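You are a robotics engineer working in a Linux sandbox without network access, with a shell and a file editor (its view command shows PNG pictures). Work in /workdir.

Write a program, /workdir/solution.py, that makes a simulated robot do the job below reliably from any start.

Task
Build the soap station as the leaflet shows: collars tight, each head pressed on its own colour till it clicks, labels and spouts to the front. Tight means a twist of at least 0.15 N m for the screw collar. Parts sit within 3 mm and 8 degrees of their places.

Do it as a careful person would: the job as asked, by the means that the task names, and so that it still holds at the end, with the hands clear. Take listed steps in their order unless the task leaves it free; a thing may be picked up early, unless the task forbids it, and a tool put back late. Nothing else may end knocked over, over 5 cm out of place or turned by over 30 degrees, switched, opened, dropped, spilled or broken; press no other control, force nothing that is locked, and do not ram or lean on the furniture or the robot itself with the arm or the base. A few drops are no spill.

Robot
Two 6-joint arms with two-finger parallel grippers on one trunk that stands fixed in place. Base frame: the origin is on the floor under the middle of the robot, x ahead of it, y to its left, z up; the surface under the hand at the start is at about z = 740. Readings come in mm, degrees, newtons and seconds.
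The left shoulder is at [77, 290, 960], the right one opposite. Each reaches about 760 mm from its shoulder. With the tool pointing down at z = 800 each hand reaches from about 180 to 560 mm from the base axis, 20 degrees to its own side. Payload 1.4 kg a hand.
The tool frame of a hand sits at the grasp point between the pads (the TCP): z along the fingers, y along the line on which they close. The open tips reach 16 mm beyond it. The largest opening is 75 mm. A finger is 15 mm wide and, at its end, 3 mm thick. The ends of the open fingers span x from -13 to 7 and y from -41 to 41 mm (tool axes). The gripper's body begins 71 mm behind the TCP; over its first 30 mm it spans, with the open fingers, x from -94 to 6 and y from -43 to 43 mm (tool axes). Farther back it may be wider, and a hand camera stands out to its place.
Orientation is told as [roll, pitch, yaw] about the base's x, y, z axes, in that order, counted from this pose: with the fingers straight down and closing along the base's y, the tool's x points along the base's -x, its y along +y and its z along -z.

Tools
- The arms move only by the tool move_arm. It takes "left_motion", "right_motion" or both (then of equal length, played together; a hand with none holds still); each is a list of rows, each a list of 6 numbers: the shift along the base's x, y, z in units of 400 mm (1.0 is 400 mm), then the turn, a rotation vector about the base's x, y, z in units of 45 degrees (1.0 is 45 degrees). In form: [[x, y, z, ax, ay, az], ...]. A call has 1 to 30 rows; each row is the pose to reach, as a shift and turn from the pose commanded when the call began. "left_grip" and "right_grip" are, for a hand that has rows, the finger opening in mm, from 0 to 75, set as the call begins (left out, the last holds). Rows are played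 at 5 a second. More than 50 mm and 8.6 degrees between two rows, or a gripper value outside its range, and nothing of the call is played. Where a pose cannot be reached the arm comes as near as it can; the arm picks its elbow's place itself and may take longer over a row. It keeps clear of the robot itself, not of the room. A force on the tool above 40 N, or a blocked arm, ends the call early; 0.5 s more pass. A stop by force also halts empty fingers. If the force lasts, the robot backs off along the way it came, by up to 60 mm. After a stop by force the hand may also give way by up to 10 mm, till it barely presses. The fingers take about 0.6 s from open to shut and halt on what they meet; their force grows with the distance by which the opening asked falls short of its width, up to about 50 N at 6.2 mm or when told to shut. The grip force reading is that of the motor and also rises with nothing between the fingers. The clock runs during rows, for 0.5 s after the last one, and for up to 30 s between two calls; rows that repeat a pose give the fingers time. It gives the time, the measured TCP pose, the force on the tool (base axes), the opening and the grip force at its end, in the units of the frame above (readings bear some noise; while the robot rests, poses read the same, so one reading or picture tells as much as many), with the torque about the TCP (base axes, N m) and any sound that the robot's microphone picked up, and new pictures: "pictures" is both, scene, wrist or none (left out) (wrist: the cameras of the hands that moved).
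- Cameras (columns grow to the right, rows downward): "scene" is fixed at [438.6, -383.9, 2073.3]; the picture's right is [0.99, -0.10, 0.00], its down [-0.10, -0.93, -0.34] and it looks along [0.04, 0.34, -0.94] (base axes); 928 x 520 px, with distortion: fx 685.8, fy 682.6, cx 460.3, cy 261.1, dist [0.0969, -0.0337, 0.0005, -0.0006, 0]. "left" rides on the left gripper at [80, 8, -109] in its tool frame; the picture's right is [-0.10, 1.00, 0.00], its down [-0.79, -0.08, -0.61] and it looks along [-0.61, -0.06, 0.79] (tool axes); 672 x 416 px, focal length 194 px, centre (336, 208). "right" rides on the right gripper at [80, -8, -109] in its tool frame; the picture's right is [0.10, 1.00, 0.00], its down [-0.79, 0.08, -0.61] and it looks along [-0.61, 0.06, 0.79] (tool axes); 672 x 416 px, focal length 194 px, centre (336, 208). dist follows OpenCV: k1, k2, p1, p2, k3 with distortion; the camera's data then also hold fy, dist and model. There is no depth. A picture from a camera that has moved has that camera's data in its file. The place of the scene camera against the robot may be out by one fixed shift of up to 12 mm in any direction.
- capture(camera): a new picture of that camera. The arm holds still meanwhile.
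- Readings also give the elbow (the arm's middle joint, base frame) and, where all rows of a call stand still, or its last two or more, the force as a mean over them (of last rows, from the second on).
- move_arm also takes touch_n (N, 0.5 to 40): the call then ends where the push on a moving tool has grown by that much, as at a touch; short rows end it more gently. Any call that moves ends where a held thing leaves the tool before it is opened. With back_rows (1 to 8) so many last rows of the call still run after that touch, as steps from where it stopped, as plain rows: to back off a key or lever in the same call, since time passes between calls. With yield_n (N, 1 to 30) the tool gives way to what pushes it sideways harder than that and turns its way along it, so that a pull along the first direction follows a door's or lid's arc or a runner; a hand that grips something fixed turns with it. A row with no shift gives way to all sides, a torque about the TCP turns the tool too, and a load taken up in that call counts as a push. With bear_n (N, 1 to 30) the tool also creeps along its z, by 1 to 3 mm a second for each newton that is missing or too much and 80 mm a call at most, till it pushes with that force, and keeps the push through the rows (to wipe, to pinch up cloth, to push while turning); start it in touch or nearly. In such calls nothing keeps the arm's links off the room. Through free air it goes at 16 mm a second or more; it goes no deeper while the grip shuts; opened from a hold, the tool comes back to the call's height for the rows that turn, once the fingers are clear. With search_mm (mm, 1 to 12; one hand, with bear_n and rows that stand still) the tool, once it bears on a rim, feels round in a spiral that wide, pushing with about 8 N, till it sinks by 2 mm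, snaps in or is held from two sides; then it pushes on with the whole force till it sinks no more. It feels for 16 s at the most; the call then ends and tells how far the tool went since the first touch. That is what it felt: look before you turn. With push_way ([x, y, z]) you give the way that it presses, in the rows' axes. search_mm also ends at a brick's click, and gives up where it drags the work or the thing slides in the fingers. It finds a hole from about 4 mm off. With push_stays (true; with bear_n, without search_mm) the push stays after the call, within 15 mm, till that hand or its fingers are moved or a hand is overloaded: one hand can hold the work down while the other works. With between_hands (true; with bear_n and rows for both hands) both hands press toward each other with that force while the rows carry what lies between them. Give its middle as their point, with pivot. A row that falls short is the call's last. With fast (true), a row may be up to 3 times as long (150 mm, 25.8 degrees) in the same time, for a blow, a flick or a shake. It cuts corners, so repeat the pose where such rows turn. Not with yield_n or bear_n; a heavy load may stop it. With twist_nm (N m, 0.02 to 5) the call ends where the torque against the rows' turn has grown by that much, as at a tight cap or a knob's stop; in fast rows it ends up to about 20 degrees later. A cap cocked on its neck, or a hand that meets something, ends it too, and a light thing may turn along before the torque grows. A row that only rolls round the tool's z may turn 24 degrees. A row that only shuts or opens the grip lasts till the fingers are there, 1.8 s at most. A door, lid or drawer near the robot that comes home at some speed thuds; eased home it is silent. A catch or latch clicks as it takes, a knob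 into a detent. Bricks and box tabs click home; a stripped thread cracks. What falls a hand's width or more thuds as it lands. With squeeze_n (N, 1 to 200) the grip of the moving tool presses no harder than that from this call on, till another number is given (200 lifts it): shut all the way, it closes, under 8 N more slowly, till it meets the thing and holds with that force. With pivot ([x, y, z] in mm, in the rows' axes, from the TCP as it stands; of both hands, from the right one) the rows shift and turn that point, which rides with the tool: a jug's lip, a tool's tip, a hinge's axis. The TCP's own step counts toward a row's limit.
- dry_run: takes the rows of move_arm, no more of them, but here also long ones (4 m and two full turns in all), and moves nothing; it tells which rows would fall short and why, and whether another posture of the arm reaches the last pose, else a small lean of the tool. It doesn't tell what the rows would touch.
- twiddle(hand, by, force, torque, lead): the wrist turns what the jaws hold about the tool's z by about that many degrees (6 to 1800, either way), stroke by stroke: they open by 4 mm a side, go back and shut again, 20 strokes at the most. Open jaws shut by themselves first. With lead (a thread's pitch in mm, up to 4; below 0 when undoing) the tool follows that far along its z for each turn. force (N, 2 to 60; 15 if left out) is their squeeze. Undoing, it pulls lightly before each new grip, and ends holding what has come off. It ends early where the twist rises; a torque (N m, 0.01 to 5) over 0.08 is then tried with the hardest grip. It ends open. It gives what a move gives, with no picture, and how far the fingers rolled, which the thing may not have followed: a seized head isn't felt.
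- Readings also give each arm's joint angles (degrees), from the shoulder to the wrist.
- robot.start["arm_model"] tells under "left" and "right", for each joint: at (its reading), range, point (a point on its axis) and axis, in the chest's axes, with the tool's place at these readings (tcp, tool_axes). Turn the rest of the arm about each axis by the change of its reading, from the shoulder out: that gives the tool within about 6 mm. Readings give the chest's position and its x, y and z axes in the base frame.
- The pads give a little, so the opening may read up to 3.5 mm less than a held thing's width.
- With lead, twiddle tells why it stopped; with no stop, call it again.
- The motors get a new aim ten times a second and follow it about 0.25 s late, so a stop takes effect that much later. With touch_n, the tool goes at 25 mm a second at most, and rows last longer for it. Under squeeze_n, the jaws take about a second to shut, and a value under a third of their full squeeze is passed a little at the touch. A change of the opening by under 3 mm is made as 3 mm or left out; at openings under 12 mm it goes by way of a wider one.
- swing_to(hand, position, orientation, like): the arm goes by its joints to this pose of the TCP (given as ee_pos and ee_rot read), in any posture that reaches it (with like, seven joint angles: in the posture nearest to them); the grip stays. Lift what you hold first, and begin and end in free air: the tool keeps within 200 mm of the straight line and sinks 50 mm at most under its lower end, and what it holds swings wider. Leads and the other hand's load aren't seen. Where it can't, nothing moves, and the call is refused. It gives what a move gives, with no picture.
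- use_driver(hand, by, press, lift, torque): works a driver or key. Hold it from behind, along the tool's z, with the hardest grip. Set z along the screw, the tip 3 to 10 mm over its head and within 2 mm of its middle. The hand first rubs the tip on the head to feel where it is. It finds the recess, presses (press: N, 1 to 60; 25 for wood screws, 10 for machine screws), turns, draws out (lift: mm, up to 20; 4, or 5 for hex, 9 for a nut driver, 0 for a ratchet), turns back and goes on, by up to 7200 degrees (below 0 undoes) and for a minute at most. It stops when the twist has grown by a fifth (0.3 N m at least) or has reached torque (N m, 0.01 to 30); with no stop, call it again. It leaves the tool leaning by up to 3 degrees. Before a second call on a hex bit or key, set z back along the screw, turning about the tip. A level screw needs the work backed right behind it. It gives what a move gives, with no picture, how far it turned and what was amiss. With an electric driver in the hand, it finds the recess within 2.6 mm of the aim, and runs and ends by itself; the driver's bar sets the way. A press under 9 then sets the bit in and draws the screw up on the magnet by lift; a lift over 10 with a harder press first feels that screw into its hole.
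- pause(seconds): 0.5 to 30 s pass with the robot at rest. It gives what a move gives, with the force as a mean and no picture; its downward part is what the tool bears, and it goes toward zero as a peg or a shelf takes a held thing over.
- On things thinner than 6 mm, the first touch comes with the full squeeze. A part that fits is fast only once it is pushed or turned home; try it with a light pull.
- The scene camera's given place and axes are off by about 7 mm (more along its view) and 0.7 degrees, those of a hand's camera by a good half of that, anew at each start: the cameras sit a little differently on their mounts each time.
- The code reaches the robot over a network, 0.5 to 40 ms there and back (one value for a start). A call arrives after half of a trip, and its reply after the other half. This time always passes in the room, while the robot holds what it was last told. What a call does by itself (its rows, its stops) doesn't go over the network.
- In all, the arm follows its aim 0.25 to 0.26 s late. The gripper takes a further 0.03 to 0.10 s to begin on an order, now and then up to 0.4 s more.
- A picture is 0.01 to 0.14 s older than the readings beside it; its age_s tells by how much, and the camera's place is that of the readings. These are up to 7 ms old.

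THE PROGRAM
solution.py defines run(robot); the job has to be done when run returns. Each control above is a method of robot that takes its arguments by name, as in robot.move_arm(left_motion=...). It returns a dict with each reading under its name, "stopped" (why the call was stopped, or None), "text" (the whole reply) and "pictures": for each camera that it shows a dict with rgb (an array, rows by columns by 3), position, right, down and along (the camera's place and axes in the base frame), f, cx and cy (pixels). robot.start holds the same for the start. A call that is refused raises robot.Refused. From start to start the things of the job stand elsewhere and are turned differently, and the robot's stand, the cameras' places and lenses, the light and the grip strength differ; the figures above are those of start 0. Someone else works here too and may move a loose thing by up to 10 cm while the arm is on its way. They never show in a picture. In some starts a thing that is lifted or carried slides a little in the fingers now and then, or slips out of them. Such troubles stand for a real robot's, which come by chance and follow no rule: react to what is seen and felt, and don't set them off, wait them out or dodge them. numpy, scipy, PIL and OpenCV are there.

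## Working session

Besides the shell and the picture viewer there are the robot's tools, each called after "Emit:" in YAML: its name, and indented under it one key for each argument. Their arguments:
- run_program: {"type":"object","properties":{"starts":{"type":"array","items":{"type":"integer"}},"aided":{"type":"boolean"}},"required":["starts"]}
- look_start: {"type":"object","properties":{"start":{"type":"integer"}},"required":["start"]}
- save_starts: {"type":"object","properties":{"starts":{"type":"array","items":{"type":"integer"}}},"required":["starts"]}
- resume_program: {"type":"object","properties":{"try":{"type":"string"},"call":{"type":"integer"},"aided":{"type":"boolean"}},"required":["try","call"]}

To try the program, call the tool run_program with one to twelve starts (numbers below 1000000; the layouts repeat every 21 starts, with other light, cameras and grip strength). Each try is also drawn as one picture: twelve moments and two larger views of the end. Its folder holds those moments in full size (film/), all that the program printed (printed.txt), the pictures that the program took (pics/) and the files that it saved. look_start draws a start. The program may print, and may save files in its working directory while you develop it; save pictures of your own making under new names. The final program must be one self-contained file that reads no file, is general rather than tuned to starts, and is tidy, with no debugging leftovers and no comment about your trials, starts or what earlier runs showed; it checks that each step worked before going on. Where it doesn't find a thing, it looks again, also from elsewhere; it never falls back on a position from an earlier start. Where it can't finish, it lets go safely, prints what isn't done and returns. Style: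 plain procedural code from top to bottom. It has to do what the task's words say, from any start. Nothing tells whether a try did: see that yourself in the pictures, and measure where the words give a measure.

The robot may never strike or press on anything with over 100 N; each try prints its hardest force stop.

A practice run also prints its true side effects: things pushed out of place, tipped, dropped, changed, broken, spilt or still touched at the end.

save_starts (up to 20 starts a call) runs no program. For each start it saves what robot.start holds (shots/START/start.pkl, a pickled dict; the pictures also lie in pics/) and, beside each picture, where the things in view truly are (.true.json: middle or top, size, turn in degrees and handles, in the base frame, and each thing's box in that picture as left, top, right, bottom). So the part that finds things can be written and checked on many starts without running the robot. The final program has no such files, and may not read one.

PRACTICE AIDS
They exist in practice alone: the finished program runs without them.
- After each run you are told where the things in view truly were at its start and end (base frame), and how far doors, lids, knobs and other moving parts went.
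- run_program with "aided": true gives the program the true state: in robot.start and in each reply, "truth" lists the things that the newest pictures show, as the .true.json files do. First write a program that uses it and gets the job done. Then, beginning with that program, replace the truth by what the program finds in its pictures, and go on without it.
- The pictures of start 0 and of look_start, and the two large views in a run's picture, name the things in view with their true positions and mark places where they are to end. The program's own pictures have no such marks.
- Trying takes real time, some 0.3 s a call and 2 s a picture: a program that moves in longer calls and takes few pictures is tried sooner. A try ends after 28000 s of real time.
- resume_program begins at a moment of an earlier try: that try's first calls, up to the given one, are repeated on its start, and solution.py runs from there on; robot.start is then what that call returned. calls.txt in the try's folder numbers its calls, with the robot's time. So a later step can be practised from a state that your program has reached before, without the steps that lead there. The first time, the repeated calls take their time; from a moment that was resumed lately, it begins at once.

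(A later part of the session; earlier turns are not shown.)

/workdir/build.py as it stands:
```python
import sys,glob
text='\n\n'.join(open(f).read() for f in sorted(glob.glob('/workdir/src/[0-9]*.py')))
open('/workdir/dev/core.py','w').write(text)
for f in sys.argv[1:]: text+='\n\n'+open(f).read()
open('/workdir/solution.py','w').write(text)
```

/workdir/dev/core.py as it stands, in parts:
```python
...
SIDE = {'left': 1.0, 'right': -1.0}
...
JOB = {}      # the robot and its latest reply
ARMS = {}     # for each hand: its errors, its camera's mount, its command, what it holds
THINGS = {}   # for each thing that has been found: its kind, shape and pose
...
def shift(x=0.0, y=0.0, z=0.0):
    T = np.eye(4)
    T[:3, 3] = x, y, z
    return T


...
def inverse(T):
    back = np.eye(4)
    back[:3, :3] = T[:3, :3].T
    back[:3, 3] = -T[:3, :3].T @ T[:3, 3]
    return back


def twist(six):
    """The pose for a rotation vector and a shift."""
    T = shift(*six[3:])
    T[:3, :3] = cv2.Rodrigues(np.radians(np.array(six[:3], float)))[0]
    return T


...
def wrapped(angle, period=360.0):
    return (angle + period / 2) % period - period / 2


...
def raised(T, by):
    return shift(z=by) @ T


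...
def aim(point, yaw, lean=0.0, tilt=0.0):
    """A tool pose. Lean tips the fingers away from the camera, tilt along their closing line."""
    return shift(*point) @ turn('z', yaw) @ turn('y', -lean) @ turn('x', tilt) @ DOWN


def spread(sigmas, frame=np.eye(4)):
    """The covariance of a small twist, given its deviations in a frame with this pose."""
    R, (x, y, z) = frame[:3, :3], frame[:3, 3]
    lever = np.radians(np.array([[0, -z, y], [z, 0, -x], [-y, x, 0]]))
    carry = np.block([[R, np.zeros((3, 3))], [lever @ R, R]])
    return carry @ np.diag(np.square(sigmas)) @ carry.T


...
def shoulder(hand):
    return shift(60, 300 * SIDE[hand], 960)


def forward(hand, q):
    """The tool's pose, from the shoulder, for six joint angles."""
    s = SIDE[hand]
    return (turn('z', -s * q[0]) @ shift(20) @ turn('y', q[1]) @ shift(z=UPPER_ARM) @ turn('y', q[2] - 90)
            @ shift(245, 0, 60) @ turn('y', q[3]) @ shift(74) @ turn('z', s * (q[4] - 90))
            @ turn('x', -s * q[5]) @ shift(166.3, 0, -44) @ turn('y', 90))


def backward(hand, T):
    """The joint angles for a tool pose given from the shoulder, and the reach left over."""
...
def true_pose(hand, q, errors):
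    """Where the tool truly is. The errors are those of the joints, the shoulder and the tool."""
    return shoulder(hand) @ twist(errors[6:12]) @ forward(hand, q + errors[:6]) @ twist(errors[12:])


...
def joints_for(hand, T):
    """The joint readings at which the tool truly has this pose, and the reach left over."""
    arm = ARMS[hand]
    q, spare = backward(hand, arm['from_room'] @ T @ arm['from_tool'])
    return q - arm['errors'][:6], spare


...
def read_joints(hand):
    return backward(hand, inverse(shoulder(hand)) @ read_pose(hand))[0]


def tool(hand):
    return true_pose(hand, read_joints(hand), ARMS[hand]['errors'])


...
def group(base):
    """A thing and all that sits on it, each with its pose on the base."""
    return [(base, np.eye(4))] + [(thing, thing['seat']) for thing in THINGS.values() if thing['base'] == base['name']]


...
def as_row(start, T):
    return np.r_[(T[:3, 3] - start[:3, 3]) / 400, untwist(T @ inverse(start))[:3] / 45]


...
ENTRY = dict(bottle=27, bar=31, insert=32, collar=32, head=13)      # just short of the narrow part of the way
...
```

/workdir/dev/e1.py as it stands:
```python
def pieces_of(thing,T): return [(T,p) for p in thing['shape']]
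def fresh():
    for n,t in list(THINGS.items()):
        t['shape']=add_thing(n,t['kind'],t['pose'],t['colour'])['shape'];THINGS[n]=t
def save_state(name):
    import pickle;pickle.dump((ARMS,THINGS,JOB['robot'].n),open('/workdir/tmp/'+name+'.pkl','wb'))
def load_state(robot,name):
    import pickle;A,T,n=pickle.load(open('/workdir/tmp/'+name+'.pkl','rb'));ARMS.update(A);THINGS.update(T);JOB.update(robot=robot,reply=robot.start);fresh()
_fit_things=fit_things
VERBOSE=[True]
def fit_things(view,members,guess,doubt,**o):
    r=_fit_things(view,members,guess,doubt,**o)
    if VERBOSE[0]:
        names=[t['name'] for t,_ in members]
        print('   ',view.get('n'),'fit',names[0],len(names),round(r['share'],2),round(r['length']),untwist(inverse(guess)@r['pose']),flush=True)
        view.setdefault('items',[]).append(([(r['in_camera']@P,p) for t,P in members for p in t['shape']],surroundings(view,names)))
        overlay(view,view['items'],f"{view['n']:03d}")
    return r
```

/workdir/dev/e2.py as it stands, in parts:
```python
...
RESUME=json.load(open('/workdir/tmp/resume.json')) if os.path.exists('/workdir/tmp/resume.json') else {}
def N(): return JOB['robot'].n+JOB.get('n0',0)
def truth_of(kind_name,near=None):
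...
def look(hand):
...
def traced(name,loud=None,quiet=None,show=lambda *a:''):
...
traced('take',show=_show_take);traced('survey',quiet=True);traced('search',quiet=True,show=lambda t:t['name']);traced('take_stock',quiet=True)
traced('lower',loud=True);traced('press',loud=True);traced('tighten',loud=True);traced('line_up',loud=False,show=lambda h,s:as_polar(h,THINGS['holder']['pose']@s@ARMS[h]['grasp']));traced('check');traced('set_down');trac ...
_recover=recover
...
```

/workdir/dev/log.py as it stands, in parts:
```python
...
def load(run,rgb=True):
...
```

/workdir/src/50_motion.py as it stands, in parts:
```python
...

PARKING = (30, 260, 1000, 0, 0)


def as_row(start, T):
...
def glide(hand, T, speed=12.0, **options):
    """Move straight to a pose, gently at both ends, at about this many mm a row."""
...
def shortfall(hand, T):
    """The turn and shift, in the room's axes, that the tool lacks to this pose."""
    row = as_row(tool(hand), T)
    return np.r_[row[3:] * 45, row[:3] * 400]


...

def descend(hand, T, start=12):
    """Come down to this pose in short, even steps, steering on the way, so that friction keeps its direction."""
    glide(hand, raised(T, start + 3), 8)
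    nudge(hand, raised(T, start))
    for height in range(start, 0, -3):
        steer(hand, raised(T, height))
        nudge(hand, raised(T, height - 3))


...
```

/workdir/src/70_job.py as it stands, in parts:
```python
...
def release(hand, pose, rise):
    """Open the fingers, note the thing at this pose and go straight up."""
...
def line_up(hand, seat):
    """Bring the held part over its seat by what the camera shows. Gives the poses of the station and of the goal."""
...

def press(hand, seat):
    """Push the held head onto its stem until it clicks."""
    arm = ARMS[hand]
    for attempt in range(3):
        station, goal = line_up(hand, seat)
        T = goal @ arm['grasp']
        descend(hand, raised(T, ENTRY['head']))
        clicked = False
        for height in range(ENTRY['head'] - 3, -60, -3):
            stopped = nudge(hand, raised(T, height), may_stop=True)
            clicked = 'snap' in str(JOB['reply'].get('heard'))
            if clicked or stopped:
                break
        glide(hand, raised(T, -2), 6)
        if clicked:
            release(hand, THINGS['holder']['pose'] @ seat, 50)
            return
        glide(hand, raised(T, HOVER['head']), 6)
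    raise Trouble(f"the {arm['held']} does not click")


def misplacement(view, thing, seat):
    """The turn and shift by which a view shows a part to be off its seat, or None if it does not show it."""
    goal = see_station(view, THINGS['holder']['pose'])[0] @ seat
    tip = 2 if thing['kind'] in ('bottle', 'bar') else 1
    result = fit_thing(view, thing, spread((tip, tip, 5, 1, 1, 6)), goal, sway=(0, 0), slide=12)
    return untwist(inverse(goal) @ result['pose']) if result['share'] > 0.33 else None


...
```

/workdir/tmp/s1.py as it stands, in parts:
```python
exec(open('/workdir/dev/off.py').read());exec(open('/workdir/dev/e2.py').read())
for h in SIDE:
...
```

```bash
cd /workdir; grep -n " press" -B12 -A34 runs/023_start16/printed.txt | cut -c1-170 | head -70; ls runs/023_start16/*.pkl runs/023_start9/*.pkl
```

```text
555-    548 TRUE screw collar on holder [-74.2   0.2] foot 118.0 yaw -35 tilt 0
556-    548 fit holder 10 0.57 695 [-0.2  0.1  0.1 -0.5 -0.3  1.5]
557-    548 fit collar 2 1 0.49 59 [-0.2 -0.6 -1.9 -0.3 -0.5  0.3]
558-548 state 881 s cpu 74
559-548 take right teal head w27 [ 63.  566.9 763.   -5.5  30.    0. ] in thing [90.8 30.   0. ]
560-    550 TRUE pump head on holder [-400.8  -83.2] foot 0.0 yaw 53 tilt 0
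561-550 take_stock 
562-    550 fit teal head 1 0.69 51 [ 0.1  0.  -0.3 -3.5  3.3 -1.4]
563-    556 TRUE pump head on holder [-400.8  -83.2] foot 0.0 yaw 53 tilt 0
564-    556 fit teal head 1 0.47 48 [ 0.3 -0.1 -0.1  0.8  0.2  1. ]
565-    559 TRUE pump head on holder [-402.8  -83.1] foot 31.0 yaw 54 tilt 0
566-    559 fit teal head 1 0.65 31 [ 0.4  0.1  0.7 -0.5  0.2  0.4]
567:559 press 
568-559 line_up [  4.7 367.9 915.   -1.3  29.5  -0.2]
569-    561 TRUE pump head on holder [ 74.  -16.2] foot 192.0 yaw 0 tilt 1
570-    561 fit teal head 1 0.72 29 [ 0.   0.   0.2 -0.2 -0.   0. ]
571-    561 fit holder 11 0.51 981 [-0.2 -0.2 -0.1  0.5  0.6  0.3]
572-    561 fit teal bottle 2 0.52 129 [ 0.5  0.  -0.1  0.1 -1.  -0. ]
573-      563 z 204.0 lag [-0.6  0.1  0.5] yaw -1 F [0.7, 0.3, 1.2] Mz -0.01 op 26.0   
574-      564 z 200.3 lag [-1.  -0.2 -0.2] yaw -1 F [0.3, 1.7, 1.4] Mz 0.0 op 26.0   
575-      565 z 198.6 lag [-0.9 -0.1  1.1] yaw -1 F [-0.8, 0.9, 0.9] Mz -0.01 op 26.0   
576-      566 z 194.4 lag [-0.1  0.2 -0.1] yaw -1 F [1.3, 0.4, 0.3] Mz 0.03 op 26.0   
577-      567 z 191.3 lag [-0.1  1.  -0.2] yaw -1 F [-2.5, -1.3, 1.0] Mz 0.02 op 26.0   
578-      568 z 188.5 lag [-0.2 -0.5 -0. ] yaw -1 F [0.7, 0.8, 1.3] Mz -0.05 op 26.0   
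579-      569 z 186.0 lag [ 0.2 -0.7  0.4] yaw -1 F [-0.5, -0.3, 3.0] Mz 0.01 op 26.0   
580-      570 z 182.8 lag [ 0.1 -0.2  0.3] yaw -1 F [-1.2, -0.2, 0.8] Mz -0.01 op 26.0   
581-      571 z 181.3 lag [ 1.2 -1.   1.7] yaw -1 F [1.4, 0.7, 1.8] Mz -0.01 op 26.0   
582-      572 z 177.7 lag [ 0.3 -0.8  1.1] yaw -1 F [0.7, 0.2, 2.2] Mz -0.01 op 26.0   
583-      573 z 177.3 lag [ 3.3 -0.2  3.8] yaw -1 F [-0.6, 0.1, 7.6] Mz 0.02 op 26.0   
584-      574 z 176.6 lag [ 4.8 -0.1  6.1] yaw -1 F [-2.5, 0.8, 14.3] Mz 0.04 op 26.0   
585-      575 z 175.6 lag [ 5.3 -0.3  8. ] yaw -1 F [-4.8, 0.7, 16.8] Mz 0.01 op 26.0   
586-      576 z 173.8 lag [5.2 0.1 9.2] yaw -1 F [-6.5, -0.2, 18.0] Mz 0.04 op 26.0   
587-      577 z 171.4 lag [ 5.2 -0.2  9.8] yaw -1 F [-7.0, -0.1, 20.9] Mz -0.02 op 26.0   
588-      578 z 169.7 lag [ 4.7 -0.3 11.1] yaw -1 F [-6.5, 0.5, 22.4] Mz 0.01 op 26.0   
589-      579 z 168.3 lag [ 5.3 -0.3 12.7] yaw -1 F [-10.7, -0.3, 27.0] Mz 0.0 op 26.0   
590-      580 z 167.8 lag [11.   0.6 15.2] yaw -1 F [-9.7, -0.9, 29.5] Mz 0.07 op 26.0   
591-      581 z 167.1 lag [13.9  0.3 17.6] yaw -1 F [-9.8, 0.3, 30.9] Mz 0.03 op 26.0   
592-      582 z 167.3 lag [22.6  1.  20.8] yaw -1 F [-8.5, 0.7, 28.1] Mz 0.01 op 26.0   
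593-      583 z 167.0 lag [28.7  1.8 23.5] yaw -1 F [-6.4, -1.2, 26.4] Mz -0.02 op 26.0   
594-      584 z 166.0 lag [34.8  1.7 25.5] yaw -2 F [-3.3, 0.3, 23.2] Mz 0.03 op 26.0   
595-      585 z 165.2 lag [37.2  1.6 27.7] yaw -1 F [-5.6, -0.6, 25.7] Mz 0.02 op 26.0   
596-      586 z 164.6 lag [41.1  2.5 30. ] yaw -2 F [-2.7, -0.4, 24.8] Mz 0.01 op 26.0   
597-      587 z 163.8 lag [45.2  2.9 32.3] yaw -2 F [-3.2, -0.5, 25.3] Mz -0.03 op 26.0   
598-      588 z 163.1 lag [48.1  2.5 34.5] yaw -2 F [-2.4, 0.3, 24.1] Mz 0.04 op 26.0   
599-      589 z 162.2 lag [51.9  2.9 36.7] yaw -2 F [-0.4, 0.4, 24.9] Mz 0.02 op 26.0   
600-      590 z 161.3 lag [55.3  3.9 38.8] yaw -2 F [-0.7, -0.4, 24.8] Mz 0.04 op 26.0   
601-      591 z 160.6 lag [57.8  4.1 41. ] yaw -2 F [-1.0, 0.5, 23.5] Mz 0.05 op 26.0   
runs/023_start16/calls.pkl
runs/023_start16/state_0043.pkl
runs/023_start16/state_0074.pkl
runs/023_start16/state_0106.pkl
runs/023_start16/state_0138.pkl
runs/023_start16/state_0166.pkl
runs/023_start16/state_0215.pkl
runs/023_start16/state_0251.pkl
runs/023_start16/state_0287.pkl
runs/023_start16/state_0323.pkl
runs/023_start16/state_0399.pkl
runs/023_start16/state_0474.pkl
runs/023_start16/state_0548.pkl
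runs/023_start16/state_0631.pkl
runs/023_start16/state_0645.pkl
runs/023_start16/state_0719.pkl
runs/023_start16/state_0789.pkl
runs/023_start16/state_0859.pkl
runs/023_start16/state_0929.pkl
runs/023_start9/calls.pkl
runs/023_start9/state_0046.pkl
runs/023_start9/state_0083.pkl
runs/023_start9/state_0114.pkl
runs/023_start9/state_0147.pkl
runs/023_start9/state_0181.pkl
runs/023_start9/state_0217.pkl
runs/023_start9/state_0253.pkl
runs/023_start9/state_0295.pkl
runs/023_start9/state_0370.pkl
runs/023_start9/state_0445.pkl
runs/023_start9/state_0520.pkl
runs/023_start9/state_0547.pkl
runs/023_start9/state_0608.pkl
runs/023_start9/state_0622.pkl
runs/023_start9/state_0694.pkl
runs/023_start9/state_0766.pkl
runs/023_start9/state_0838.pkl
```

```bash
cd /workdir; cat dev/off.py; cat > tmp/j1.py <<'E'
import sys;sys.path.insert(0,'/workdir/dev')
from core import *
from log import load
np.set_printoptions(precision=1,suppress=True,linewidth=200)
def rp(r,h):
    a=r[h+'_ee_rot'];return aim(r[h+'_ee_pos'],a[2],-a[1],a[0])
def jac(h,q):
    T=forward(h,q);J=[]
    for i in range(6):
        d=np.zeros(6);d[i]=0.01
        row=as_row(T,forward(h,q+d));J.append(np.r_[row[:3]*400/1000,np.radians(row[3:]*45)]/np.radians(0.01))
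    return np.array(J).T
def walk(run):
    L=load(run,False);cmd={h:rp(L[0][3],h) for h in SIDE};out=[]
    for n,name,kw,r in L[1:]:
        if name!='move_arm': continue
        for h in SIDE:
            if h+'_motion' in kw:
                row=np.array(kw[h+'_motion'][-1]);c=cmd[h]
                cmd[h]=shift(*(c[:3,3]+row[:3]*400))@twist(np.r_[row[3:]*45,0,0,0])@shift(*-c[:3,3])@c
                qc=backward(h,inverse(shoulder(h))@cmd[h])[0];q=backward(h,inverse(shoulder(h))@rp(r,h))[0]
                tau=jac(h,q).T@np.r_[r[h+'_contact_force'],r[h+'_torque']]
                out.append((n,h,q,qc,tau,r))
                if r['stopped'] or 'out of reach' in r['text']: cmd[h]=rp(r,h)
    return out
if __name__=='__main__':
  for run,a,b in(('runs/023_start16',570,592),('runs/023_start9',580,602),('runs/023_start4',602,615)):
    print(run)
    for n,h,q,qc,tau,r in walk(run):
        if a<=n<=b: print(n,q,'lag',np.array2string(q-qc,precision=2),'tau',np.array2string(tau,precision=2),r[h+'_contact_force'])
E
python tmp/j1.py
```

```text
"offline helpers"
import sys,pickle,types;sys.path.insert(0,'/workdir/dev');sys.path.insert(0,'/workdir/tmp')
exec(open('/workdir/dev/core.py').read());exec(open('/workdir/dev/aid.py').read());exec(open('/workdir/dev/e1.py').read())
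from log import load
from m import montage
def view_at(C,n,h):
    k=max(i for i in range(n+1) if h+'_ee_pos' in C[i][3]);JOB['reply']=C[k][3];return dict(make_view(h,C[n][3]['pictures'][h]),n=n)
def drawn(view,items,box=(120,0,560,300),sc=2,gamma=.7):
    x0,y0,x1,y1=box
    im=cv2.resize(np.ascontiguousarray((255*(view['rgb'][y0:y1,x0:x1,::-1]/255)**gamma).astype(np.uint8)),None,fx=sc,fy=sc,interpolation=cv2.INTER_CUBIC)
    for k,(own,others) in enumerate(items):
        for u in outline(view,own,others)['pixels']: cv2.circle(im,tuple(np.round(((u-[x0,y0]+.5)*sc-.5)*16).astype(int)),14,[(0,255,0),(255,255,0),(0,0,255)][k%3],-1,cv2.LINE_AA,4)
    return im
runs/023_start16
570 [  5.2   5.9 114.1  32.   93.6   5.4] lag [ 0.19 -0.01 -0.2   0.51  0.26 -0.09] tau [-0.05 -0.19  0.15  0.26  0.02  0.  ] [-1.2, -0.2, 0.8]
571 [  5.    6.1 114.4  31.4  93.6   5.3] lag [ 0.05 -0.03 -0.45  0.57  0.26 -0.14] tau [ 0.21 -0.61 -0.94 -0.4  -0.08  0.03] [1.4, 0.7, 1.8]
572 [  5.    6.2 115.1  30.6  93.4   5.3] lag [ 0.04 -0.11 -0.24  0.54  0.15 -0.14] tau [ 0.04 -0.74 -0.86 -0.28  0.01  0.01] [0.7, 0.2, 2.2]
573 [  5.1   6.3 115.3  29.5  93.4   5.3] lag [ 0.08 -0.25 -0.46  0.09  0.14 -0.14] tau [ 0.07 -2.53 -2.16 -0.38 -0.02 -0.01] [-0.6, 0.1, 7.6]
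574 [  5.1   6.2 115.7  28.6  93.4   5.3] lag [ 0.07 -0.48 -0.59 -0.06  0.08 -0.18] tau [ 0.4  -4.84 -3.79 -0.56 -0.14  0.01] [-2.5, 0.8, 14.3]
575 [  5.    6.2 116.1  28.   93.4   5.2] lag [ 0.04 -0.73 -0.67 -0.03  0.09 -0.23] tau [ 0.39 -5.54 -3.82 -0.18 -0.13  0.03] [-4.8, 0.7, 16.8]
576 [  5.1   6.3 116.4  27.6  93.4   5.3] lag [ 0.1  -0.84 -0.83  0.25  0.13 -0.17] tau [ 0.14 -5.85 -3.62  0.14 -0.01 -0.04] [-6.5, -0.2, 18.0]
577 [  5.1   6.5 116.8  27.   93.5   5.3] lag [ 0.06 -0.9  -0.91  0.39  0.16 -0.12] tau [ 0.13 -6.78 -4.32  0.06  0.01  0.02] [-7.0, -0.1, 20.9]
578 [  5.    6.4 117.3  26.4  93.3   5.3] lag [ 0.   -1.21 -0.85  0.52  0.04 -0.17] tau [ 0.37 -7.31 -4.96 -0.21 -0.06  0.  ] [-6.5, 0.5, 22.4]
579 [  5.    6.6 117.5  26.   93.4   5.3] lag [-0.   -1.31 -1.1   0.77  0.04 -0.18] tau [ 0.17 -8.71 -5.09  0.36 -0.03  0.01] [-10.7, -0.3, 27.0]
580 [  5.1   6.8 117.9  23.8  93.5   5.3] lag [ 0.11 -1.37 -1.07 -0.69  0.14 -0.17] tau [ 0.   -9.76 -6.29 -0.22  0.08 -0.08] [-9.7, -0.9, 29.5]
581 [  5.    7.  118.2  22.7  93.4   5.3] lag [ 0.01 -1.46 -1.26 -1.11  0.11 -0.21] tau [  0.41 -10.2   -6.66  -0.3   -0.16   0.04] [-9.8, 0.3, 30.9]
582 [  5.    7.3 118.7  19.7  93.4   5.3] lag [ 0.01 -1.39 -1.21 -3.45  0.12 -0.18] tau [ 0.52 -9.54 -6.39 -0.64 -0.17  0.06] [-8.5, 0.7, 28.1]
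583 [  5.1   7.7 119.   17.5  93.5   5.3] lag [ 0.05 -1.31 -1.29 -4.96  0.14 -0.16] tau [-0.31 -9.18 -6.55 -1.06  0.17  0.01] [-6.4, -1.2, 26.4]
584 [  5.    8.1 119.6  14.9  93.5   5.3] lag [-0.02 -1.22 -1.12 -6.83  0.17 -0.17] tau [ 0.24 -8.5  -6.79 -1.77 -0.04  0.02] [-3.3, 0.3, 23.2]
585 [  4.9   8.4 119.7  14.   93.4   5.2] lag [-0.1  -1.25 -1.4  -7.03  0.07 -0.27] tau [-0.06 -9.29 -6.84 -1.51  0.06  0.02] [-5.6, -0.6, 25.7]
586 [  5.1   8.6 120.1  12.2  93.5   5.3] lag [ 0.02 -1.3  -1.37 -8.11  0.21 -0.17] tau [-0.07 -9.17 -7.48 -2.1   0.06  0.05] [-2.7, -0.4, 24.8]
587 [  5.1   8.9 120.6  10.2  93.5   5.3] lag [ 0.03 -1.35 -1.23 -9.4   0.19 -0.19] tau [-0.14 -9.45 -7.57 -2.18  0.11  0.06] [-3.2, -0.5, 25.3]
588 [  5.    9.2 120.9   9.   93.6   5.3] lag [-0.05 -1.37 -1.39 -9.93  0.23 -0.15] tau [ 0.23 -9.11 -7.48 -2.29 -0.06  0.05] [-2.4, 0.3, 24.1]
589 [  5.    9.5 121.3   7.1  93.5   5.3] lag [ -0.06  -1.39  -1.29 -11.12   0.2   -0.17] tau [ 0.2  -9.63 -8.45 -2.9  -0.01  0.05] [-0.4, 0.4, 24.9]
590 [  5.1   9.9 121.5   5.6  93.6   5.4] lag [  0.07  -1.31  -1.46 -11.82   0.26  -0.15] tau [-0.11 -9.69 -8.37 -2.92  0.08  0.03] [-0.7, -0.4, 24.8]
591 [  5.1  10.2 121.8   4.4  93.5   5.3] lag [  0.03  -1.39  -1.52 -12.4    0.17  -0.17] tau [ 0.29 -9.18 -7.84 -2.73 -0.07  0.03] [-1.0, 0.5, 23.5]
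592 [  5.1  10.6 122.    2.9  93.5   5.3] lag [  0.03  -1.35  -1.67 -13.1    0.21  -0.17] tau [ 0.17 -9.4  -8.45 -3.19 -0.02  0.06] [0.7, 0.4, 23.4]
runs/023_start9
580 [ 18.3 -10.8 132.   18.4 101.4  16.5] lag [ 0.03  0.26 -0.54  0.76  0.14  0.35] tau [ 0.17 -0.27 -0.22 -0.01 -0.06 -0.02] [-0.5, 0.3, 1.0]
581 [ 18.3 -10.6 132.8  17.4 101.4  16.5] lag [ 0.02  0.26 -0.3   0.52  0.14  0.35] tau [ 0.18 -0.54 -0.57 -0.16 -0.05  0.06] [-0.4, 0.6, 1.8]
582 [ 18.3 -10.5 133.4  15.8 101.3  16.5] lag [ 0.03  0.03 -0.24 -0.29  0.12  0.33] tau [ 0.31 -1.17 -0.8   0.04 -0.11 -0.02] [-2.4, 0.2, 4.3]
583 [ 18.4 -10.4 134.1  14.9 101.5  16.6] lag [ 0.12 -0.07 -0.03 -0.35  0.27  0.4 ] tau [-0.1  -0.51 -0.34 -0.04  0.1  -0.03] [-0.8, -0.5, 1.6]
584 [ 18.4  -9.9 134.2  14.5 101.6  16.6] lag [ 0.15  0.15 -0.45 -0.03  0.36  0.46] tau [ 0.14 -1.36 -1.39 -0.37 -0.03  0.02] [-0.8, 0.2, 4.6]
585 [ 18.5  -9.8 134.5  13.2 101.6  16.6] lag [ 0.19 -0.02 -0.62 -0.54  0.36  0.41] tau [-0.2  -1.3  -0.5   0.3   0.19 -0.1 ] [-3.6, -1.6, 4.9]
586 [ 18.4  -9.7 135.   12.1 101.6  16.6] lag [ 0.12 -0.24 -0.65 -0.82  0.4   0.36] tau [ 0.12 -4.59 -3.75 -0.63  0.14 -0.01] [-5.8, -1.2, 15.6]
587 [ 18.5  -9.6 135.3  11.5 101.9  16.6] lag [ 0.22 -0.45 -0.91 -0.61  0.62  0.43] tau [ 0.27 -4.85 -4.11 -0.76  0.11 -0.04] [-5.7, -0.8, 16.6]
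588 [ 18.5  -9.5 135.7   9.8 101.9  16.5] lag [ 0.19 -0.65 -0.95 -1.56  0.64  0.3 ] tau [ 0.1  -5.1  -4.1  -0.72  0.22 -0.07] [-6.6, -1.5, 17.3]
589 [ 18.5  -9.1 136.2   7.7 102.2  16.5] lag [ 0.16 -0.61 -0.95 -2.82  0.91  0.35] tau [ 0.21 -5.17 -4.31 -0.98  0.14 -0.04] [-6.0, -1.1, 17.0]
590 [ 18.3  -8.7 136.6   6.3 102.1  16.4] lag [ 0.02 -0.57 -1.03 -3.35  0.8   0.22] tau [ 0.63 -5.4  -4.59 -1.09 -0.   -0.  ] [-6.2, 0.2, 17.8]
591 [ 18.4  -8.4 137.    4.7 102.1  16.5] lag [ 0.08 -0.55 -1.04 -4.22  0.88  0.28] tau [ 0.37 -5.26 -4.2  -0.96  0.11 -0.01] [-6.7, -0.7, 17.2]
592 [ 18.3  -8.3 137.5   3.5 102.1  16.4] lag [ 0.02 -0.85 -1.02 -4.59  0.87  0.17] tau [ 0.27 -6.56 -5.72 -1.49  0.22 -0.04] [-6.4, -0.9, 21.6]
593 [ 18.4  -7.9 137.9   1.7 102.4  16.4] lag [ 0.1  -0.87 -1.06 -5.55  1.12  0.16] tau [ 0.16 -7.1  -5.85 -1.45  0.36 -0.07] [-8.0, -1.5, 23.4]
594 [ 18.4  -7.7 138.5  -0.2 102.4  16.2] lag [ 0.06 -0.97 -0.96 -6.53  1.09  0.01] tau [-0.06 -6.99 -5.84 -1.58  0.45 -0.14] [-7.2, -2.0, 22.8]
595 [ 18.6  -7.3 139.   -1.9 102.7  16.3] lag [ 0.21 -0.99 -0.89 -7.48  1.45  0.11] tau [ 0.02 -7.12 -6.13 -1.8   0.41 -0.15] [-6.5, -1.7, 23.0]
596 [ 18.5  -7.  139.3  -3.2 102.7  16.2] lag [ 0.11 -1.14 -1.03 -7.86  1.39  0.  ] tau [ 0.47 -7.29 -6.21 -1.89  0.25 -0.1 ] [-7.2, -0.5, 23.3]
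597 [ 18.5  -6.5 139.6  -4.7 102.7  16.2] lag [ 0.11 -1.06 -1.17 -8.57  1.43 -0.08] tau [ 0.   -7.31 -6.48 -2.14  0.44 -0.13] [-5.6, -1.4, 23.0]
598 [ 18.5  -6.1 139.9  -6.  102.8  16.2] lag [ 0.1  -1.15 -1.23 -8.95  1.51 -0.09] tau [ 0.43 -7.06 -6.19 -2.08  0.23 -0.07] [-5.9, -0.3, 22.1]
599 [ 18.5  -5.5 140.4  -7.9 102.8  16.1] lag [  0.1   -0.94  -1.19 -10.06   1.57  -0.18] tau [ 0.09 -7.19 -6.23 -2.17  0.41 -0.13] [-5.7, -1.2, 22.3]
600 [ 18.5  -5.2 141.   -9.9 102.9  15.9] lag [  0.08  -1.1   -0.93 -11.12   1.64  -0.31] tau [ 0.75 -7.52 -7.18 -2.74  0.14 -0.11] [-3.9, 1.0, 22.9]
601 [ 18.3  -4.8 141.2 -11.  102.8  15.9] lag [ -0.07  -1.24  -1.17 -11.34   1.5   -0.39] tau [ 1.01 -7.42 -6.94 -2.71  0.05 -0.01] [-4.5, 1.8, 22.3]
602 [ 18.4  -4.3 141.3 -12.1 102.8  15.8] lag [  0.04  -1.22  -1.45 -11.62   1.52  -0.48] tau [ 0.32 -7.66 -6.99 -2.73  0.29 -0.15] [-4.4, -0.4, 23.0]
runs/023_start4
602 [ 41.9  31.1  77.6  56.2 102.7  37.4] lag [ 0.09  1.07 -0.12  0.33 -0.07  0.31] tau [ 0.04  0.13 -0.04 -0.08 -0.04  0.02] [0.4, -0.5, -0.2]
603 [ 41.8  31.2  78.1  55.7 102.7  37.4] lag [-0.02  1.1  -0.27  0.46 -0.07  0.31] tau [-0.22 -0.54 -0.69 -0.33  0.1   0.03] [1.4, -0.6, 1.3]
604 [ 41.9  31.1  78.6  55.  102.8  37.4] lag [ 0.13  0.99 -0.37  0.43  0.13  0.3 ] tau [ 0.08 -2.79 -3.17 -1.45 -0.01  0.14] [4.1, -3.7, 6.3]
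605 [ 41.8  30.9  79.1  54.5 102.8  37.4] lag [ 0.05  0.73 -0.45  0.63  0.11  0.29] tau [-0.12 -3.69 -3.52 -1.27  0.13  0.09] [3.5, -2.6, 8.5]
606 [ 41.9  30.7  79.7  53.8 102.9  37.4] lag [ 0.14  0.37 -0.36  0.55  0.16  0.3 ] tau [-0.15 -4.72 -2.84  0.    0.12 -0.03] [-0.9, 1.2, 11.5]
607 [ 41.8  30.8  79.9  53.5 102.9  37.3] lag [ 0.04  0.4  -0.7   0.84  0.13  0.2 ] tau [ 0.08 -6.39 -4.1  -0.22  0.07  0.03] [-0.8, 0.3, 15.6]
608 [ 41.8  30.6  80.5  52.8 102.8  37.2] lag [-0.06  0.16 -0.67  0.76  0.1   0.14] tau [ 0.15 -6.95 -4.68 -0.48  0.06  0.05] [-0.3, -0.3, 16.8]
609 [ 41.9  30.4  80.9  52.3 103.   37.3] lag [ 0.11 -0.14 -0.73  0.97  0.23  0.17] tau [ 0.25 -7.02 -3.73  0.48  0.   -0.07] [-3.6, 2.3, 17.4]
610 [ 41.9  30.3  81.3  52.  103.   37.2] lag [ 0.12 -0.38 -0.83  1.21  0.27  0.07] tau [ 0.19 -9.51 -6.08 -0.28  0.09 -0.06] [-1.3, 0.6, 23.4]
611 [ 41.9  30.4  81.7  51.7 103.1  37.1] lag [ 0.11 -0.41 -0.94  1.54  0.34  0.  ] tau [  0.22 -10.62  -6.2    0.22   0.13  -0.09] [-3.4, 2.2, 26.3]
612 [ 41.9  30.3  82.3  51.2 103.1  37.1] lag [ 0.11 -0.63 -0.91  1.72  0.34  0.  ] tau [  0.29 -10.46  -6.26   0.07   0.11  -0.06] [-3.0, 1.6, 25.9]
613 [ 42.   30.5  82.6  50.9 103.2  37.1] lag [ 0.12 -0.56 -1.09  2.02  0.41 -0.04] tau [  0.06 -11.97  -7.18   0.04   0.22  -0.08] [-2.9, 2.2, 29.6]
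614 [ 41.9  30.4  83.1  50.6 103.   36.9] lag [ 0.01 -0.83 -1.06  2.29  0.3  -0.23] tau [  0.28 -12.91  -7.31   0.59   0.18  -0.11] [-4.7, 2.9, 32.7]
615 [ 41.9  31.3  79.3  53.7 103.   37.1] lag [ 0.16  1.08 -0.17 -0.24  0.3  -0.03] tau [ 0.19  0.24  1.29  1.1  -0.02 -0.12] [-3.9, 2.8, -0.2]
```

```bash
cd /workdir; cat > tmp/j2.py <<'E'
import sys;sys.path.insert(0,'/workdir/tmp')
from j1 import *
for run in('runs/023_start16','runs/023_start9','runs/023_start4'):
    W=[w for w in walk(run) if not w[5]['stopped'] and 'out of reach' not in w[5]['text']]
    for h in SIDE:
        lag=np.array([wrapped(q-qc) for n,hh,q,qc,t,r in W if hh==h]);tau=np.array([t for n,hh,q,qc,t,r in W if hh==h])
        if len(lag)<30: continue
        s=''
        for j in range(6):
            big=np.abs(tau[:,j])>np.percentile(np.abs(tau[:,j]),85)
            k=(tau[big,j]@tau[big,j])/(tau[big,j]@lag[big,j]);s+=f' j{j}: K {k:.2f} max tau {np.abs(tau[:,j]).max():.1f} lag {np.abs(lag[:,j]).max():.1f};'
        print(run,h,len(lag),s)
E
python tmp/j2.py; grep -n "tighten" -A60 runs/023_start16/printed.txt | cut -c1-150 | sed -n 25,62p
```

```text
runs/023_start16 left 175  j0: K 43.59 max tau 2.1 lag 0.8; j1: K 7.25 max tau 1.9 lag 1.2; j2: K 15.22 max tau 3.0 lag 1.8; j3: K -7.67 max tau 2.4 lag 1.4; j4: K -3.04 max tau 0.9 lag 0.9; j5: K 1.04 max tau 0.5 lag 1.1;
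runs/023_start16 right 549  j0: K 9.32 max tau 1.5 lag 0.7; j1: K 8.01 max tau 10.2 lag 1.5; j2: K 5.35 max tau 8.5 lag 1.7; j3: K 0.49 max tau 3.3 lag 13.4; j4: K 0.86 max tau 0.5 lag 1.7; j5: K 0.69 max tau 0.5 lag 3.9;
runs/023_start9 left 205  j0: K 22.85 max tau 2.1 lag 0.5; j1: K 15.93 max tau 2.2 lag 1.1; j2: K -6.17 max tau 2.8 lag 3.1; j3: K 5.71 max tau 2.4 lag 1.9; j4: K -2.20 max tau 0.7 lag 0.8; j5: K 2.23 max tau 0.5 lag 0.8;
runs/023_start9 right 462  j0: K 17.02 max tau 1.8 lag 0.8; j1: K 8.38 max tau 8.4 lag 1.5; j2: K 6.33 max tau 8.1 lag 2.9; j3: K 0.75 max tau 3.4 lag 12.7; j4: K 1.12 max tau 0.6 lag 1.9; j5: K 0.39 max tau 0.6 lag 3.9;
runs/023_start4 left 319  j0: K -31.46 max tau 0.9 lag 1.1; j1: K 9.55 max tau 12.9 lag 2.0; j2: K 9.70 max tau 7.3 lag 1.5; j3: K 127.91 max tau 1.9 lag 2.5; j4: K 1.51 max tau 0.3 lag 1.2; j5: K 0.84 max tau 0.4 lag 3.1;
runs/023_start4 right 194  j0: K -10.36 max tau 1.2 lag 0.6; j1: K -69.36 max tau 5.0 lag 1.0; j2: K 15.25 max tau 3.7 lag 1.6; j3: K -12.60 max tau 2.3 lag 1.1; j4: K 1.56 max tau 0.4 lag 0.7; j5: K 0.54 max tau 0.9 lag 3.6;
371-      374 z 140.0 lag [1.2 0.7 1.1] yaw -100 F [3.5, 0.2, 4.7] Mz 0.09 op 31.6   
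372-      375 z 139.4 lag [0.6 1.1 0.5] yaw -100 F [0.8, -0.6, 1.2] Mz 0.04 op 44.7   
373-      377 z 140.7 lag [-0.1  0.7 -1.2] yaw 99 F [4.7, 0.0, 0.0] Mz -0.03 op 44.7   
374-      378 z 140.7 lag [-0.2  0.3 -1.1] yaw 100 F [2.8, 0.4, 0.3] Mz -0.05 op 31.6   
375-      379 z 139.8 lag [-0.2 -0.1  1.3] yaw 61 F [-4.6, 0.4, 2.1] Mz 0.05 op 31.6   
376-      380 z 139.4 lag [0.3 0.9 1.2] yaw 20 F [-5.7, -0.8, 3.8] Mz 0.1 op 31.6   
377-      381 z 139.3 lag [0.7 2.  1.4] yaw -19 F [4.4, 0.2, 7.0] Mz 0.07 op 31.6   
378-      382 z 138.9 lag [1.4 1.8 1.4] yaw -60 F [5.3, -1.0, 4.8] Mz 0.06 op 31.6   
379-      383 z 138.6 lag [1.9 0.6 1.4] yaw -99 F [1.1, 0.2, 5.8] Mz 0.13 op 31.6   
380-      384 z 137.8 lag [0.8 1.3 0.6] yaw -100 F [0.3, 0.0, 1.5] Mz 0.03 op 44.7   
381-      386 z 138.2 lag [-0.6  0.5 -1.9] yaw 99 F [4.8, 1.8, -0.3] Mz -0.01 op 44.7   
382-      387 z 139.0 lag [-0.4  1.1 -1.2] yaw 100 F [-2.9, -1.2, 0.1] Mz 0.02 op 32.1   
383-      388 z 138.3 lag [-0.5  0.8  1.4] yaw 60 F [-3.8, -0.5, 3.1] Mz 0.06 op 32.1   
384-      389 z 137.8 lag [0.2 1.4 0.9] yaw 21 F [-3.9, -0.4, 1.0] Mz 0.04 op 32.1   
385-      390 z 137.7 lag [1.3 1.3 0.7] yaw -19 F [-5.2, -0.8, 2.1] Mz 0.05 op 32.1   
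386-      391 z 138.1 lag [0. 0. 0.] yaw -37 F [-7.1, -0.3, 0.0] Mz -0.17 op 31.6 stopped in row 5 (right hand): the torque grew by the amount asked; 
387-      392 z 137.8 lag [1.  0.5 0.9] yaw -39 F [-1.0, 0.7, 1.1] Mz 0.05 op 31.6   
388-      393 z 137.7 lag [0.1 0.9 0.8] yaw -43 F [4.3, -0.1, 3.2] Mz 0.2 op 31.5   
389-      394 z 137.9 lag [-0.   0.7  1. ] yaw -45 F [5.2, 1.1, 2.7] Mz 0.39 op 31.4   
390-      395 z 137.7 lag [-0.2  0.6  0.8] yaw -48 F [5.4, 0.7, 5.4] Mz 0.55 op 31.4   
391-      396 z 140.1 lag [0.2 1.  0.1] yaw -46 F [-3.9, 0.6, 0.3] Mz -0.02 op 31.4   
392-      397 z 140.4 lag [ 0.8 -0.7  0.5] yaw -46 F [-4.3, -0.4, -0.4] Mz -0.07 op 45.4   
393-      398 z 188.0 lag [ 2.3 -0.3 -2.4] yaw -46 F [-0.7, 0.5, -2.7] Mz -0.01 op 45.4   
394-398 check 
395-    399 TRUE screw collar on holder [75.2 -0.2] foot 118.0 yaw -92 tilt 0
396-    399 fit holder 8 0.51 577 [-0.1 -0.3  0.2  0.8  0.1  2.8]
397-    399 fit collar 3 1 0.55 48 [-0.8 -0.2  0.  -0.4  0.   0.1]
398-399 state 626 s cpu 63
399-399 take right collar 1 w33 [-15.5 317.9 761.5 -71.4   0.    0. ] in thing [-90.   0.   0.]
400-    401 TRUE screw collar on holder [185.4 -72.1] foot 0.0 yaw -54 tilt 0
401-401 take_stock 
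402-    401 fit collar 1 1 0.59 73 [-0.1 -0.1  0.1  2.  -0.8  0.7]
403-    407 TRUE screw collar on holder [185.4 -72.1] foot 0.0 yaw -54 tilt 0
404-    407 fit collar 1 1 0.61 84 [ 0.  -0.2  0.4  0.4  0.7 -0.6]
405-    410 TRUE screw collar on holder [185.6 -70.1] foot 33.0 yaw -54 tilt 0
406-    410 fit collar 1 1 0.78 64 [-1.4  0.  -0.7  0.4 -0.5 -0.1]
407-410 line_up [  16.   379.2  880.5 -101.8   -1.4   -0.1]
--
```

```bash
cd /workdir; python - <<'E'
s=open('src/70_job.py').read()
a=s.index('def press(hand, seat):');b=s.index('def misplacement')
s=s[:a]+'''def push_down(hand, T):
    """Go down past a pose, pushing ever harder, until there is a click. Tells whether there was one."""
    descend(hand, raised(T, ENTRY['head']))
    idle, push = JOB['reply'][hand + '_contact_force'][2], 0
    for height in range(ENTRY['head'] - 3, -45, -3):
        stopped = nudge(hand, braced(hand, raised(T, height), push), may_stop=True)
        if 'snap' in str(JOB['reply'].get('heard')):
            return True
        if stopped or np.linalg.norm(shortfall(hand, T)[3:5]) > 14:
            break
        push = JOB['reply'][hand + '_contact_force'][2] - idle
        push = push + 2 if push > 4 else 0
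    return False


def press(hand, seat):
    """Push the held head onto its stem until it clicks."""
    arm = ARMS[hand]
    station, goal = line_up(hand, seat)
    T = goal @ arm['grasp']
    clicked = push_down(hand, T)
    glide(hand, raised(T, -2), 6)
    release(hand, THINGS['holder']['pose'] @ seat, 50)
    if not clicked:
        raise SystemExit


'''+s[b:]
open('src/70_job.py','w').write(s)
s=open('src/50_motion.py').read()
s=s.replace('''def descend(hand''','''def braced(hand, T, push):
    """The pose to aim at so that the soft wrist gives way to this one when the tool pushes down."""
    q = joints_for(hand, T)[0]
    levers = np.array([(forward(hand, q + step) - forward(hand, q))[2, 3] for step in np.eye(6)[3:]]) / math.radians(1)
    return true_pose(hand, q - np.r_[0, 0, 0, push * levers / WRIST_STIFFNESS], ARMS[hand]['errors'])


def descend(hand''').replace('''PARKING = (30, 260, 1000, 0, 0)
''','''PARKING = (30, 260, 1000, 0, 0)
WRIST_STIFFNESS = 240.0   # N mm for each degree
''')
open('src/50_motion.py','w').write(s)
s=open('dev/e2.py').read()
s=s.replace("def N():","""_print=print;LOGF=[None]
def print(*a,**k):
    if LOGF[0] is None: LOGF[0]=open('log.txt','a')
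    k.pop('flush',None);_print(*a,file=LOGF[0],flush=True,**k)
    if isinstance(a[0],str) and a[0].startswith(('Trouble','Not done')) or a[1:2]==('END',): _print(N() if 'robot' in JOB else '',*a,flush=True)
def N():""",1)
s=s.replace("traced('lower',loud=True);","traced('lower',loud=True);traced('push_down',loud=True);")
open('dev/e2.py','w').write(s)
open('tmp/x1.py','w').write('''
_nudge=nudge
def nudge(hand,T,**o):
    r=_nudge(hand,T,**o)
    if o.get('may_stop') and not r and not JOB['reply'].get('heard'):
        v=look(hand);H=THINGS['holder']['pose'];VERBOSE[0]=False
        st=fit_things(v,group(THINGS['holder']),H,spread(np.full(6,.01)),sway=(2,5),slide=12);VERBOSE[0]=True
        true=H@inverse(st['pose'])@tool(hand);row=as_row(tool(hand),true)
        print('        true tool',true[:3,3]-[0,0,740],'read',tool(hand)[:3,3]-[0,0,740],'flex',row[:3]*400,row[3:]*45,round(st['share'],2),'wrist',read_joints(hand)[3:])
    return r
_check=check
def check(*a):
    _check(*a);raise SystemExit
''')
E
echo '{"try":"runs/023_start16","call":548}' > tmp/resume.json; python build.py dev/aid.py dev/e1.py dev/e2.py tmp/x1.py
```

```text
(no output)
```

Emit:
resume_program:
  try: "runs/023_start16"
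  call: 548
  aided: true

```text
start 16: the program crashed; ended at 886 s after 2 calls; force stops 0; side effects: none; picture: runs/024_start16/film.png
truly, at the start (base frame, mm): soap station holder middle [418.0, -198.0, 799.0], turned -86.0 degrees; locking bar middle [543.0, -184.0, 757.0], turned -77.0 degrees; soap bottle middle [671.0, 87.0, 799.0], turned -94.0 degrees; pump insert middle [581.0, -403.0, 808.0], turned -87.0 degrees; lotion bottle middle [253.0, -160.0, 799.0], turned -116.0 degrees; pump insert middle [584.0, -463.0, 808.0], turned -87.0 degrees; gel bottle middle [542.0, 98.0, 799.0], turned 19.0 degrees; pump insert middle [587.0, -523.0, 808.0], turned -87.0 degrees; screw collar middle [455.0, -415.0, 749.0], turned -109.0 degrees; pump head middle [314.0, -35.0, 749.0], turned 58.0 degrees; screw collar middle [359.0, -388.0, 749.0], turned -140.0 degrees; pump head middle [464.0, 22.0, 749.0], turned -115.0 degrees; screw collar middle [272.0, -547.0, 749.0], turned 133.0 degrees; pump head middle [307.0, 196.0, 749.0], turned -33.0 degrees; pump holder middle [584.0, -463.0, 790.0], turned -87.0 degrees; bar rest middle [543.0, -184.0, 746.0], turned -77.0 degrees
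truly, at the end (base frame, mm): soap station holder middle [418.0, -198.0, 799.0], turned -86.0 degrees; locking bar middle [419.0, -197.0, 848.0], turned -86.0 degrees; soap bottle middle [413.0, -124.0, 811.0], turned -87.0 degrees; pump insert middle [422.0, -273.0, 838.0], turned -79.0 degrees; lotion bottle middle [418.0, -198.0, 811.0], turned -87.0 degrees; pump insert middle [414.0, -123.0, 838.0], turned -88.0 degrees; gel bottle middle [423.0, -273.0, 811.0], turned -86.0 degrees; pump insert middle [419.0, -198.0, 838.0], turned -87.0 degrees; screw collar middle [413.0, -124.0, 867.0], turned -121.0 degrees; pump head middle [314.0, -35.0, 749.0], turned 58.0 degrees; screw collar middle [418.0, -198.0, 867.0], turned -152.0 degrees; pump head middle [464.0, 22.0, 749.0], turned -115.0 degrees; screw collar middle [423.0, -273.0, 867.0], turned -178.0 degrees; pump head middle [307.0, 196.0, 749.0], turned -33.0 degrees
Traceback (most recent call last):
  File "solution.py", line 1858, in run
    _run(robot);print(N(),'END',round(JOB['reply']['time_s']),'s; fitted',len(group(THINGS['holder']))-1)
    ~~~~^^^^^^^
  File "solution.py", line 1734, in run
    assemble()
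    ~~~~~~~~^^
  File "solution.py", line 1720, in assemble
    trouble = fit_part(names, seat)
  File "solution.py", line 1690, in fit_part
    take(hand, thing, plan['grip'])
    ~~~~^^^^^^^^^^^^^^^^^^^^^^^^^^^
  File "solution.py", line 1838, in g
    try: return f(*a,**k)
                ~^^^^^^^^
  File "solution.py", line 1424, in take
    view = look(hand)
  File "solution.py", line 1821, in look
    if t: print(f"    {N()} TRUE {t['name']} on holder",moved(inverse(JOB['H']),t['centre'])[:2],'foot',t['foot_top_z'][0]-740,'yaw',round(wrapped(t['yaw']-heading(JOB['H']))),'tilt',t['tilt'],flush=True)
          ~~~~~^^^^^^^^^^^^^^^^^^^^^^^^^^^^^^^^^^^^^^^^^^^^^^^^^^^^^^^^^^^^^^^^^^^^^^^^^^^^^^^^^^^^^^^^^^^^^^^^^^^^^^^^^^^^^^^^^^^^^^^^^^^^^^^^^^^^^^^^^^^^^^^^^^^^^^^^^^^^^^^^^^^^^^^^^^^^^^^^^^^^^^^^^^^^^
  File "solution.py", line 1806, in print
    if isinstance(a[0],str) and a[0].startswith(('Trouble','Not done')) or a[1:2]==('END',): _print(N() if 'robot' in JOB else '',*a,flush=True)
                                                                           ^^^^^^^^^^^^^^^^
ValueError: The truth value of an array with more than one element is ambiguous. Use a.any() or a.all()
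```

```bash
cd /workdir; sed -i "s/or a\[1:2\]==('END',)/or 'END' in map(str,a[1:2])/" dev/e2.py; python build.py dev/aid.py dev/e1.py dev/e2.py tmp/x1.py
```

```text
(no output)
```

Emit:
resume_program:
  try: "runs/023_start16"
  call: 548
  aided: true

```text
start 16: the program ran to its end; ended at 937 s after 47 calls; force stops 0; side effects: none; picture: runs/025_start16/film.png
truly, at the start (base frame, mm): soap station holder middle [418.0, -198.0, 799.0], turned -86.0 degrees; locking bar middle [543.0, -184.0, 757.0], turned -77.0 degrees; soap bottle middle [671.0, 87.0, 799.0], turned -94.0 degrees; pump insert middle [581.0, -403.0, 808.0], turned -87.0 degrees; lotion bottle middle [253.0, -160.0, 799.0], turned -116.0 degrees; pump insert middle [584.0, -463.0, 808.0], turned -87.0 degrees; gel bottle middle [542.0, 98.0, 799.0], turned 19.0 degrees; pump insert middle [587.0, -523.0, 808.0], turned -87.0 degrees; screw collar middle [455.0, -415.0, 749.0], turned -109.0 degrees; pump head middle [314.0, -35.0, 749.0], turned 58.0 degrees; screw collar middle [359.0, -388.0, 749.0], turned -140.0 degrees; pump head middle [464.0, 22.0, 749.0], turned -115.0 degrees; screw collar middle [272.0, -547.0, 749.0], turned 133.0 degrees; pump head middle [307.0, 196.0, 749.0], turned -33.0 degrees; pump holder middle [584.0, -463.0, 790.0], turned -87.0 degrees; bar rest middle [543.0, -184.0, 746.0], turned -77.0 degrees
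truly, at the end (base frame, mm): soap station holder middle [418.0, -198.0, 799.0], turned -86.0 degrees; locking bar middle [419.0, -197.0, 848.0], turned -86.0 degrees; soap bottle middle [413.0, -124.0, 811.0], turned -87.0 degrees; lotion bottle middle [418.0, -198.0, 811.0], turned -87.0 degrees; pump insert middle [414.0, -123.0, 838.0], turned -88.0 degrees; gel bottle middle [423.0, -273.0, 811.0], turned -86.0 degrees; pump insert middle [419.0, -198.0, 838.0], turned -87.0 degrees; screw collar middle [413.0, -124.0, 867.0], turned -121.0 degrees; pump head middle [314.0, -35.0, 749.0], turned 58.0 degrees; screw collar middle [418.0, -198.0, 867.0], turned -152.0 degrees; pump head middle [464.0, 22.0, 749.0], turned -115.0 degrees; screw collar middle [423.0, -273.0, 867.0], turned -178.0 degrees; pump head middle [410.0, -274.0, 901.0], turned -86.0 degrees; bar rest middle [543.0, -184.0, 746.0], turned -77.0 degrees; pump holder middle [584.0, -463.0, 790.0], turned -87.0 degrees; soap station leaflet middle [777.0, -297.0, 873.0], turned -92.0 degrees
```

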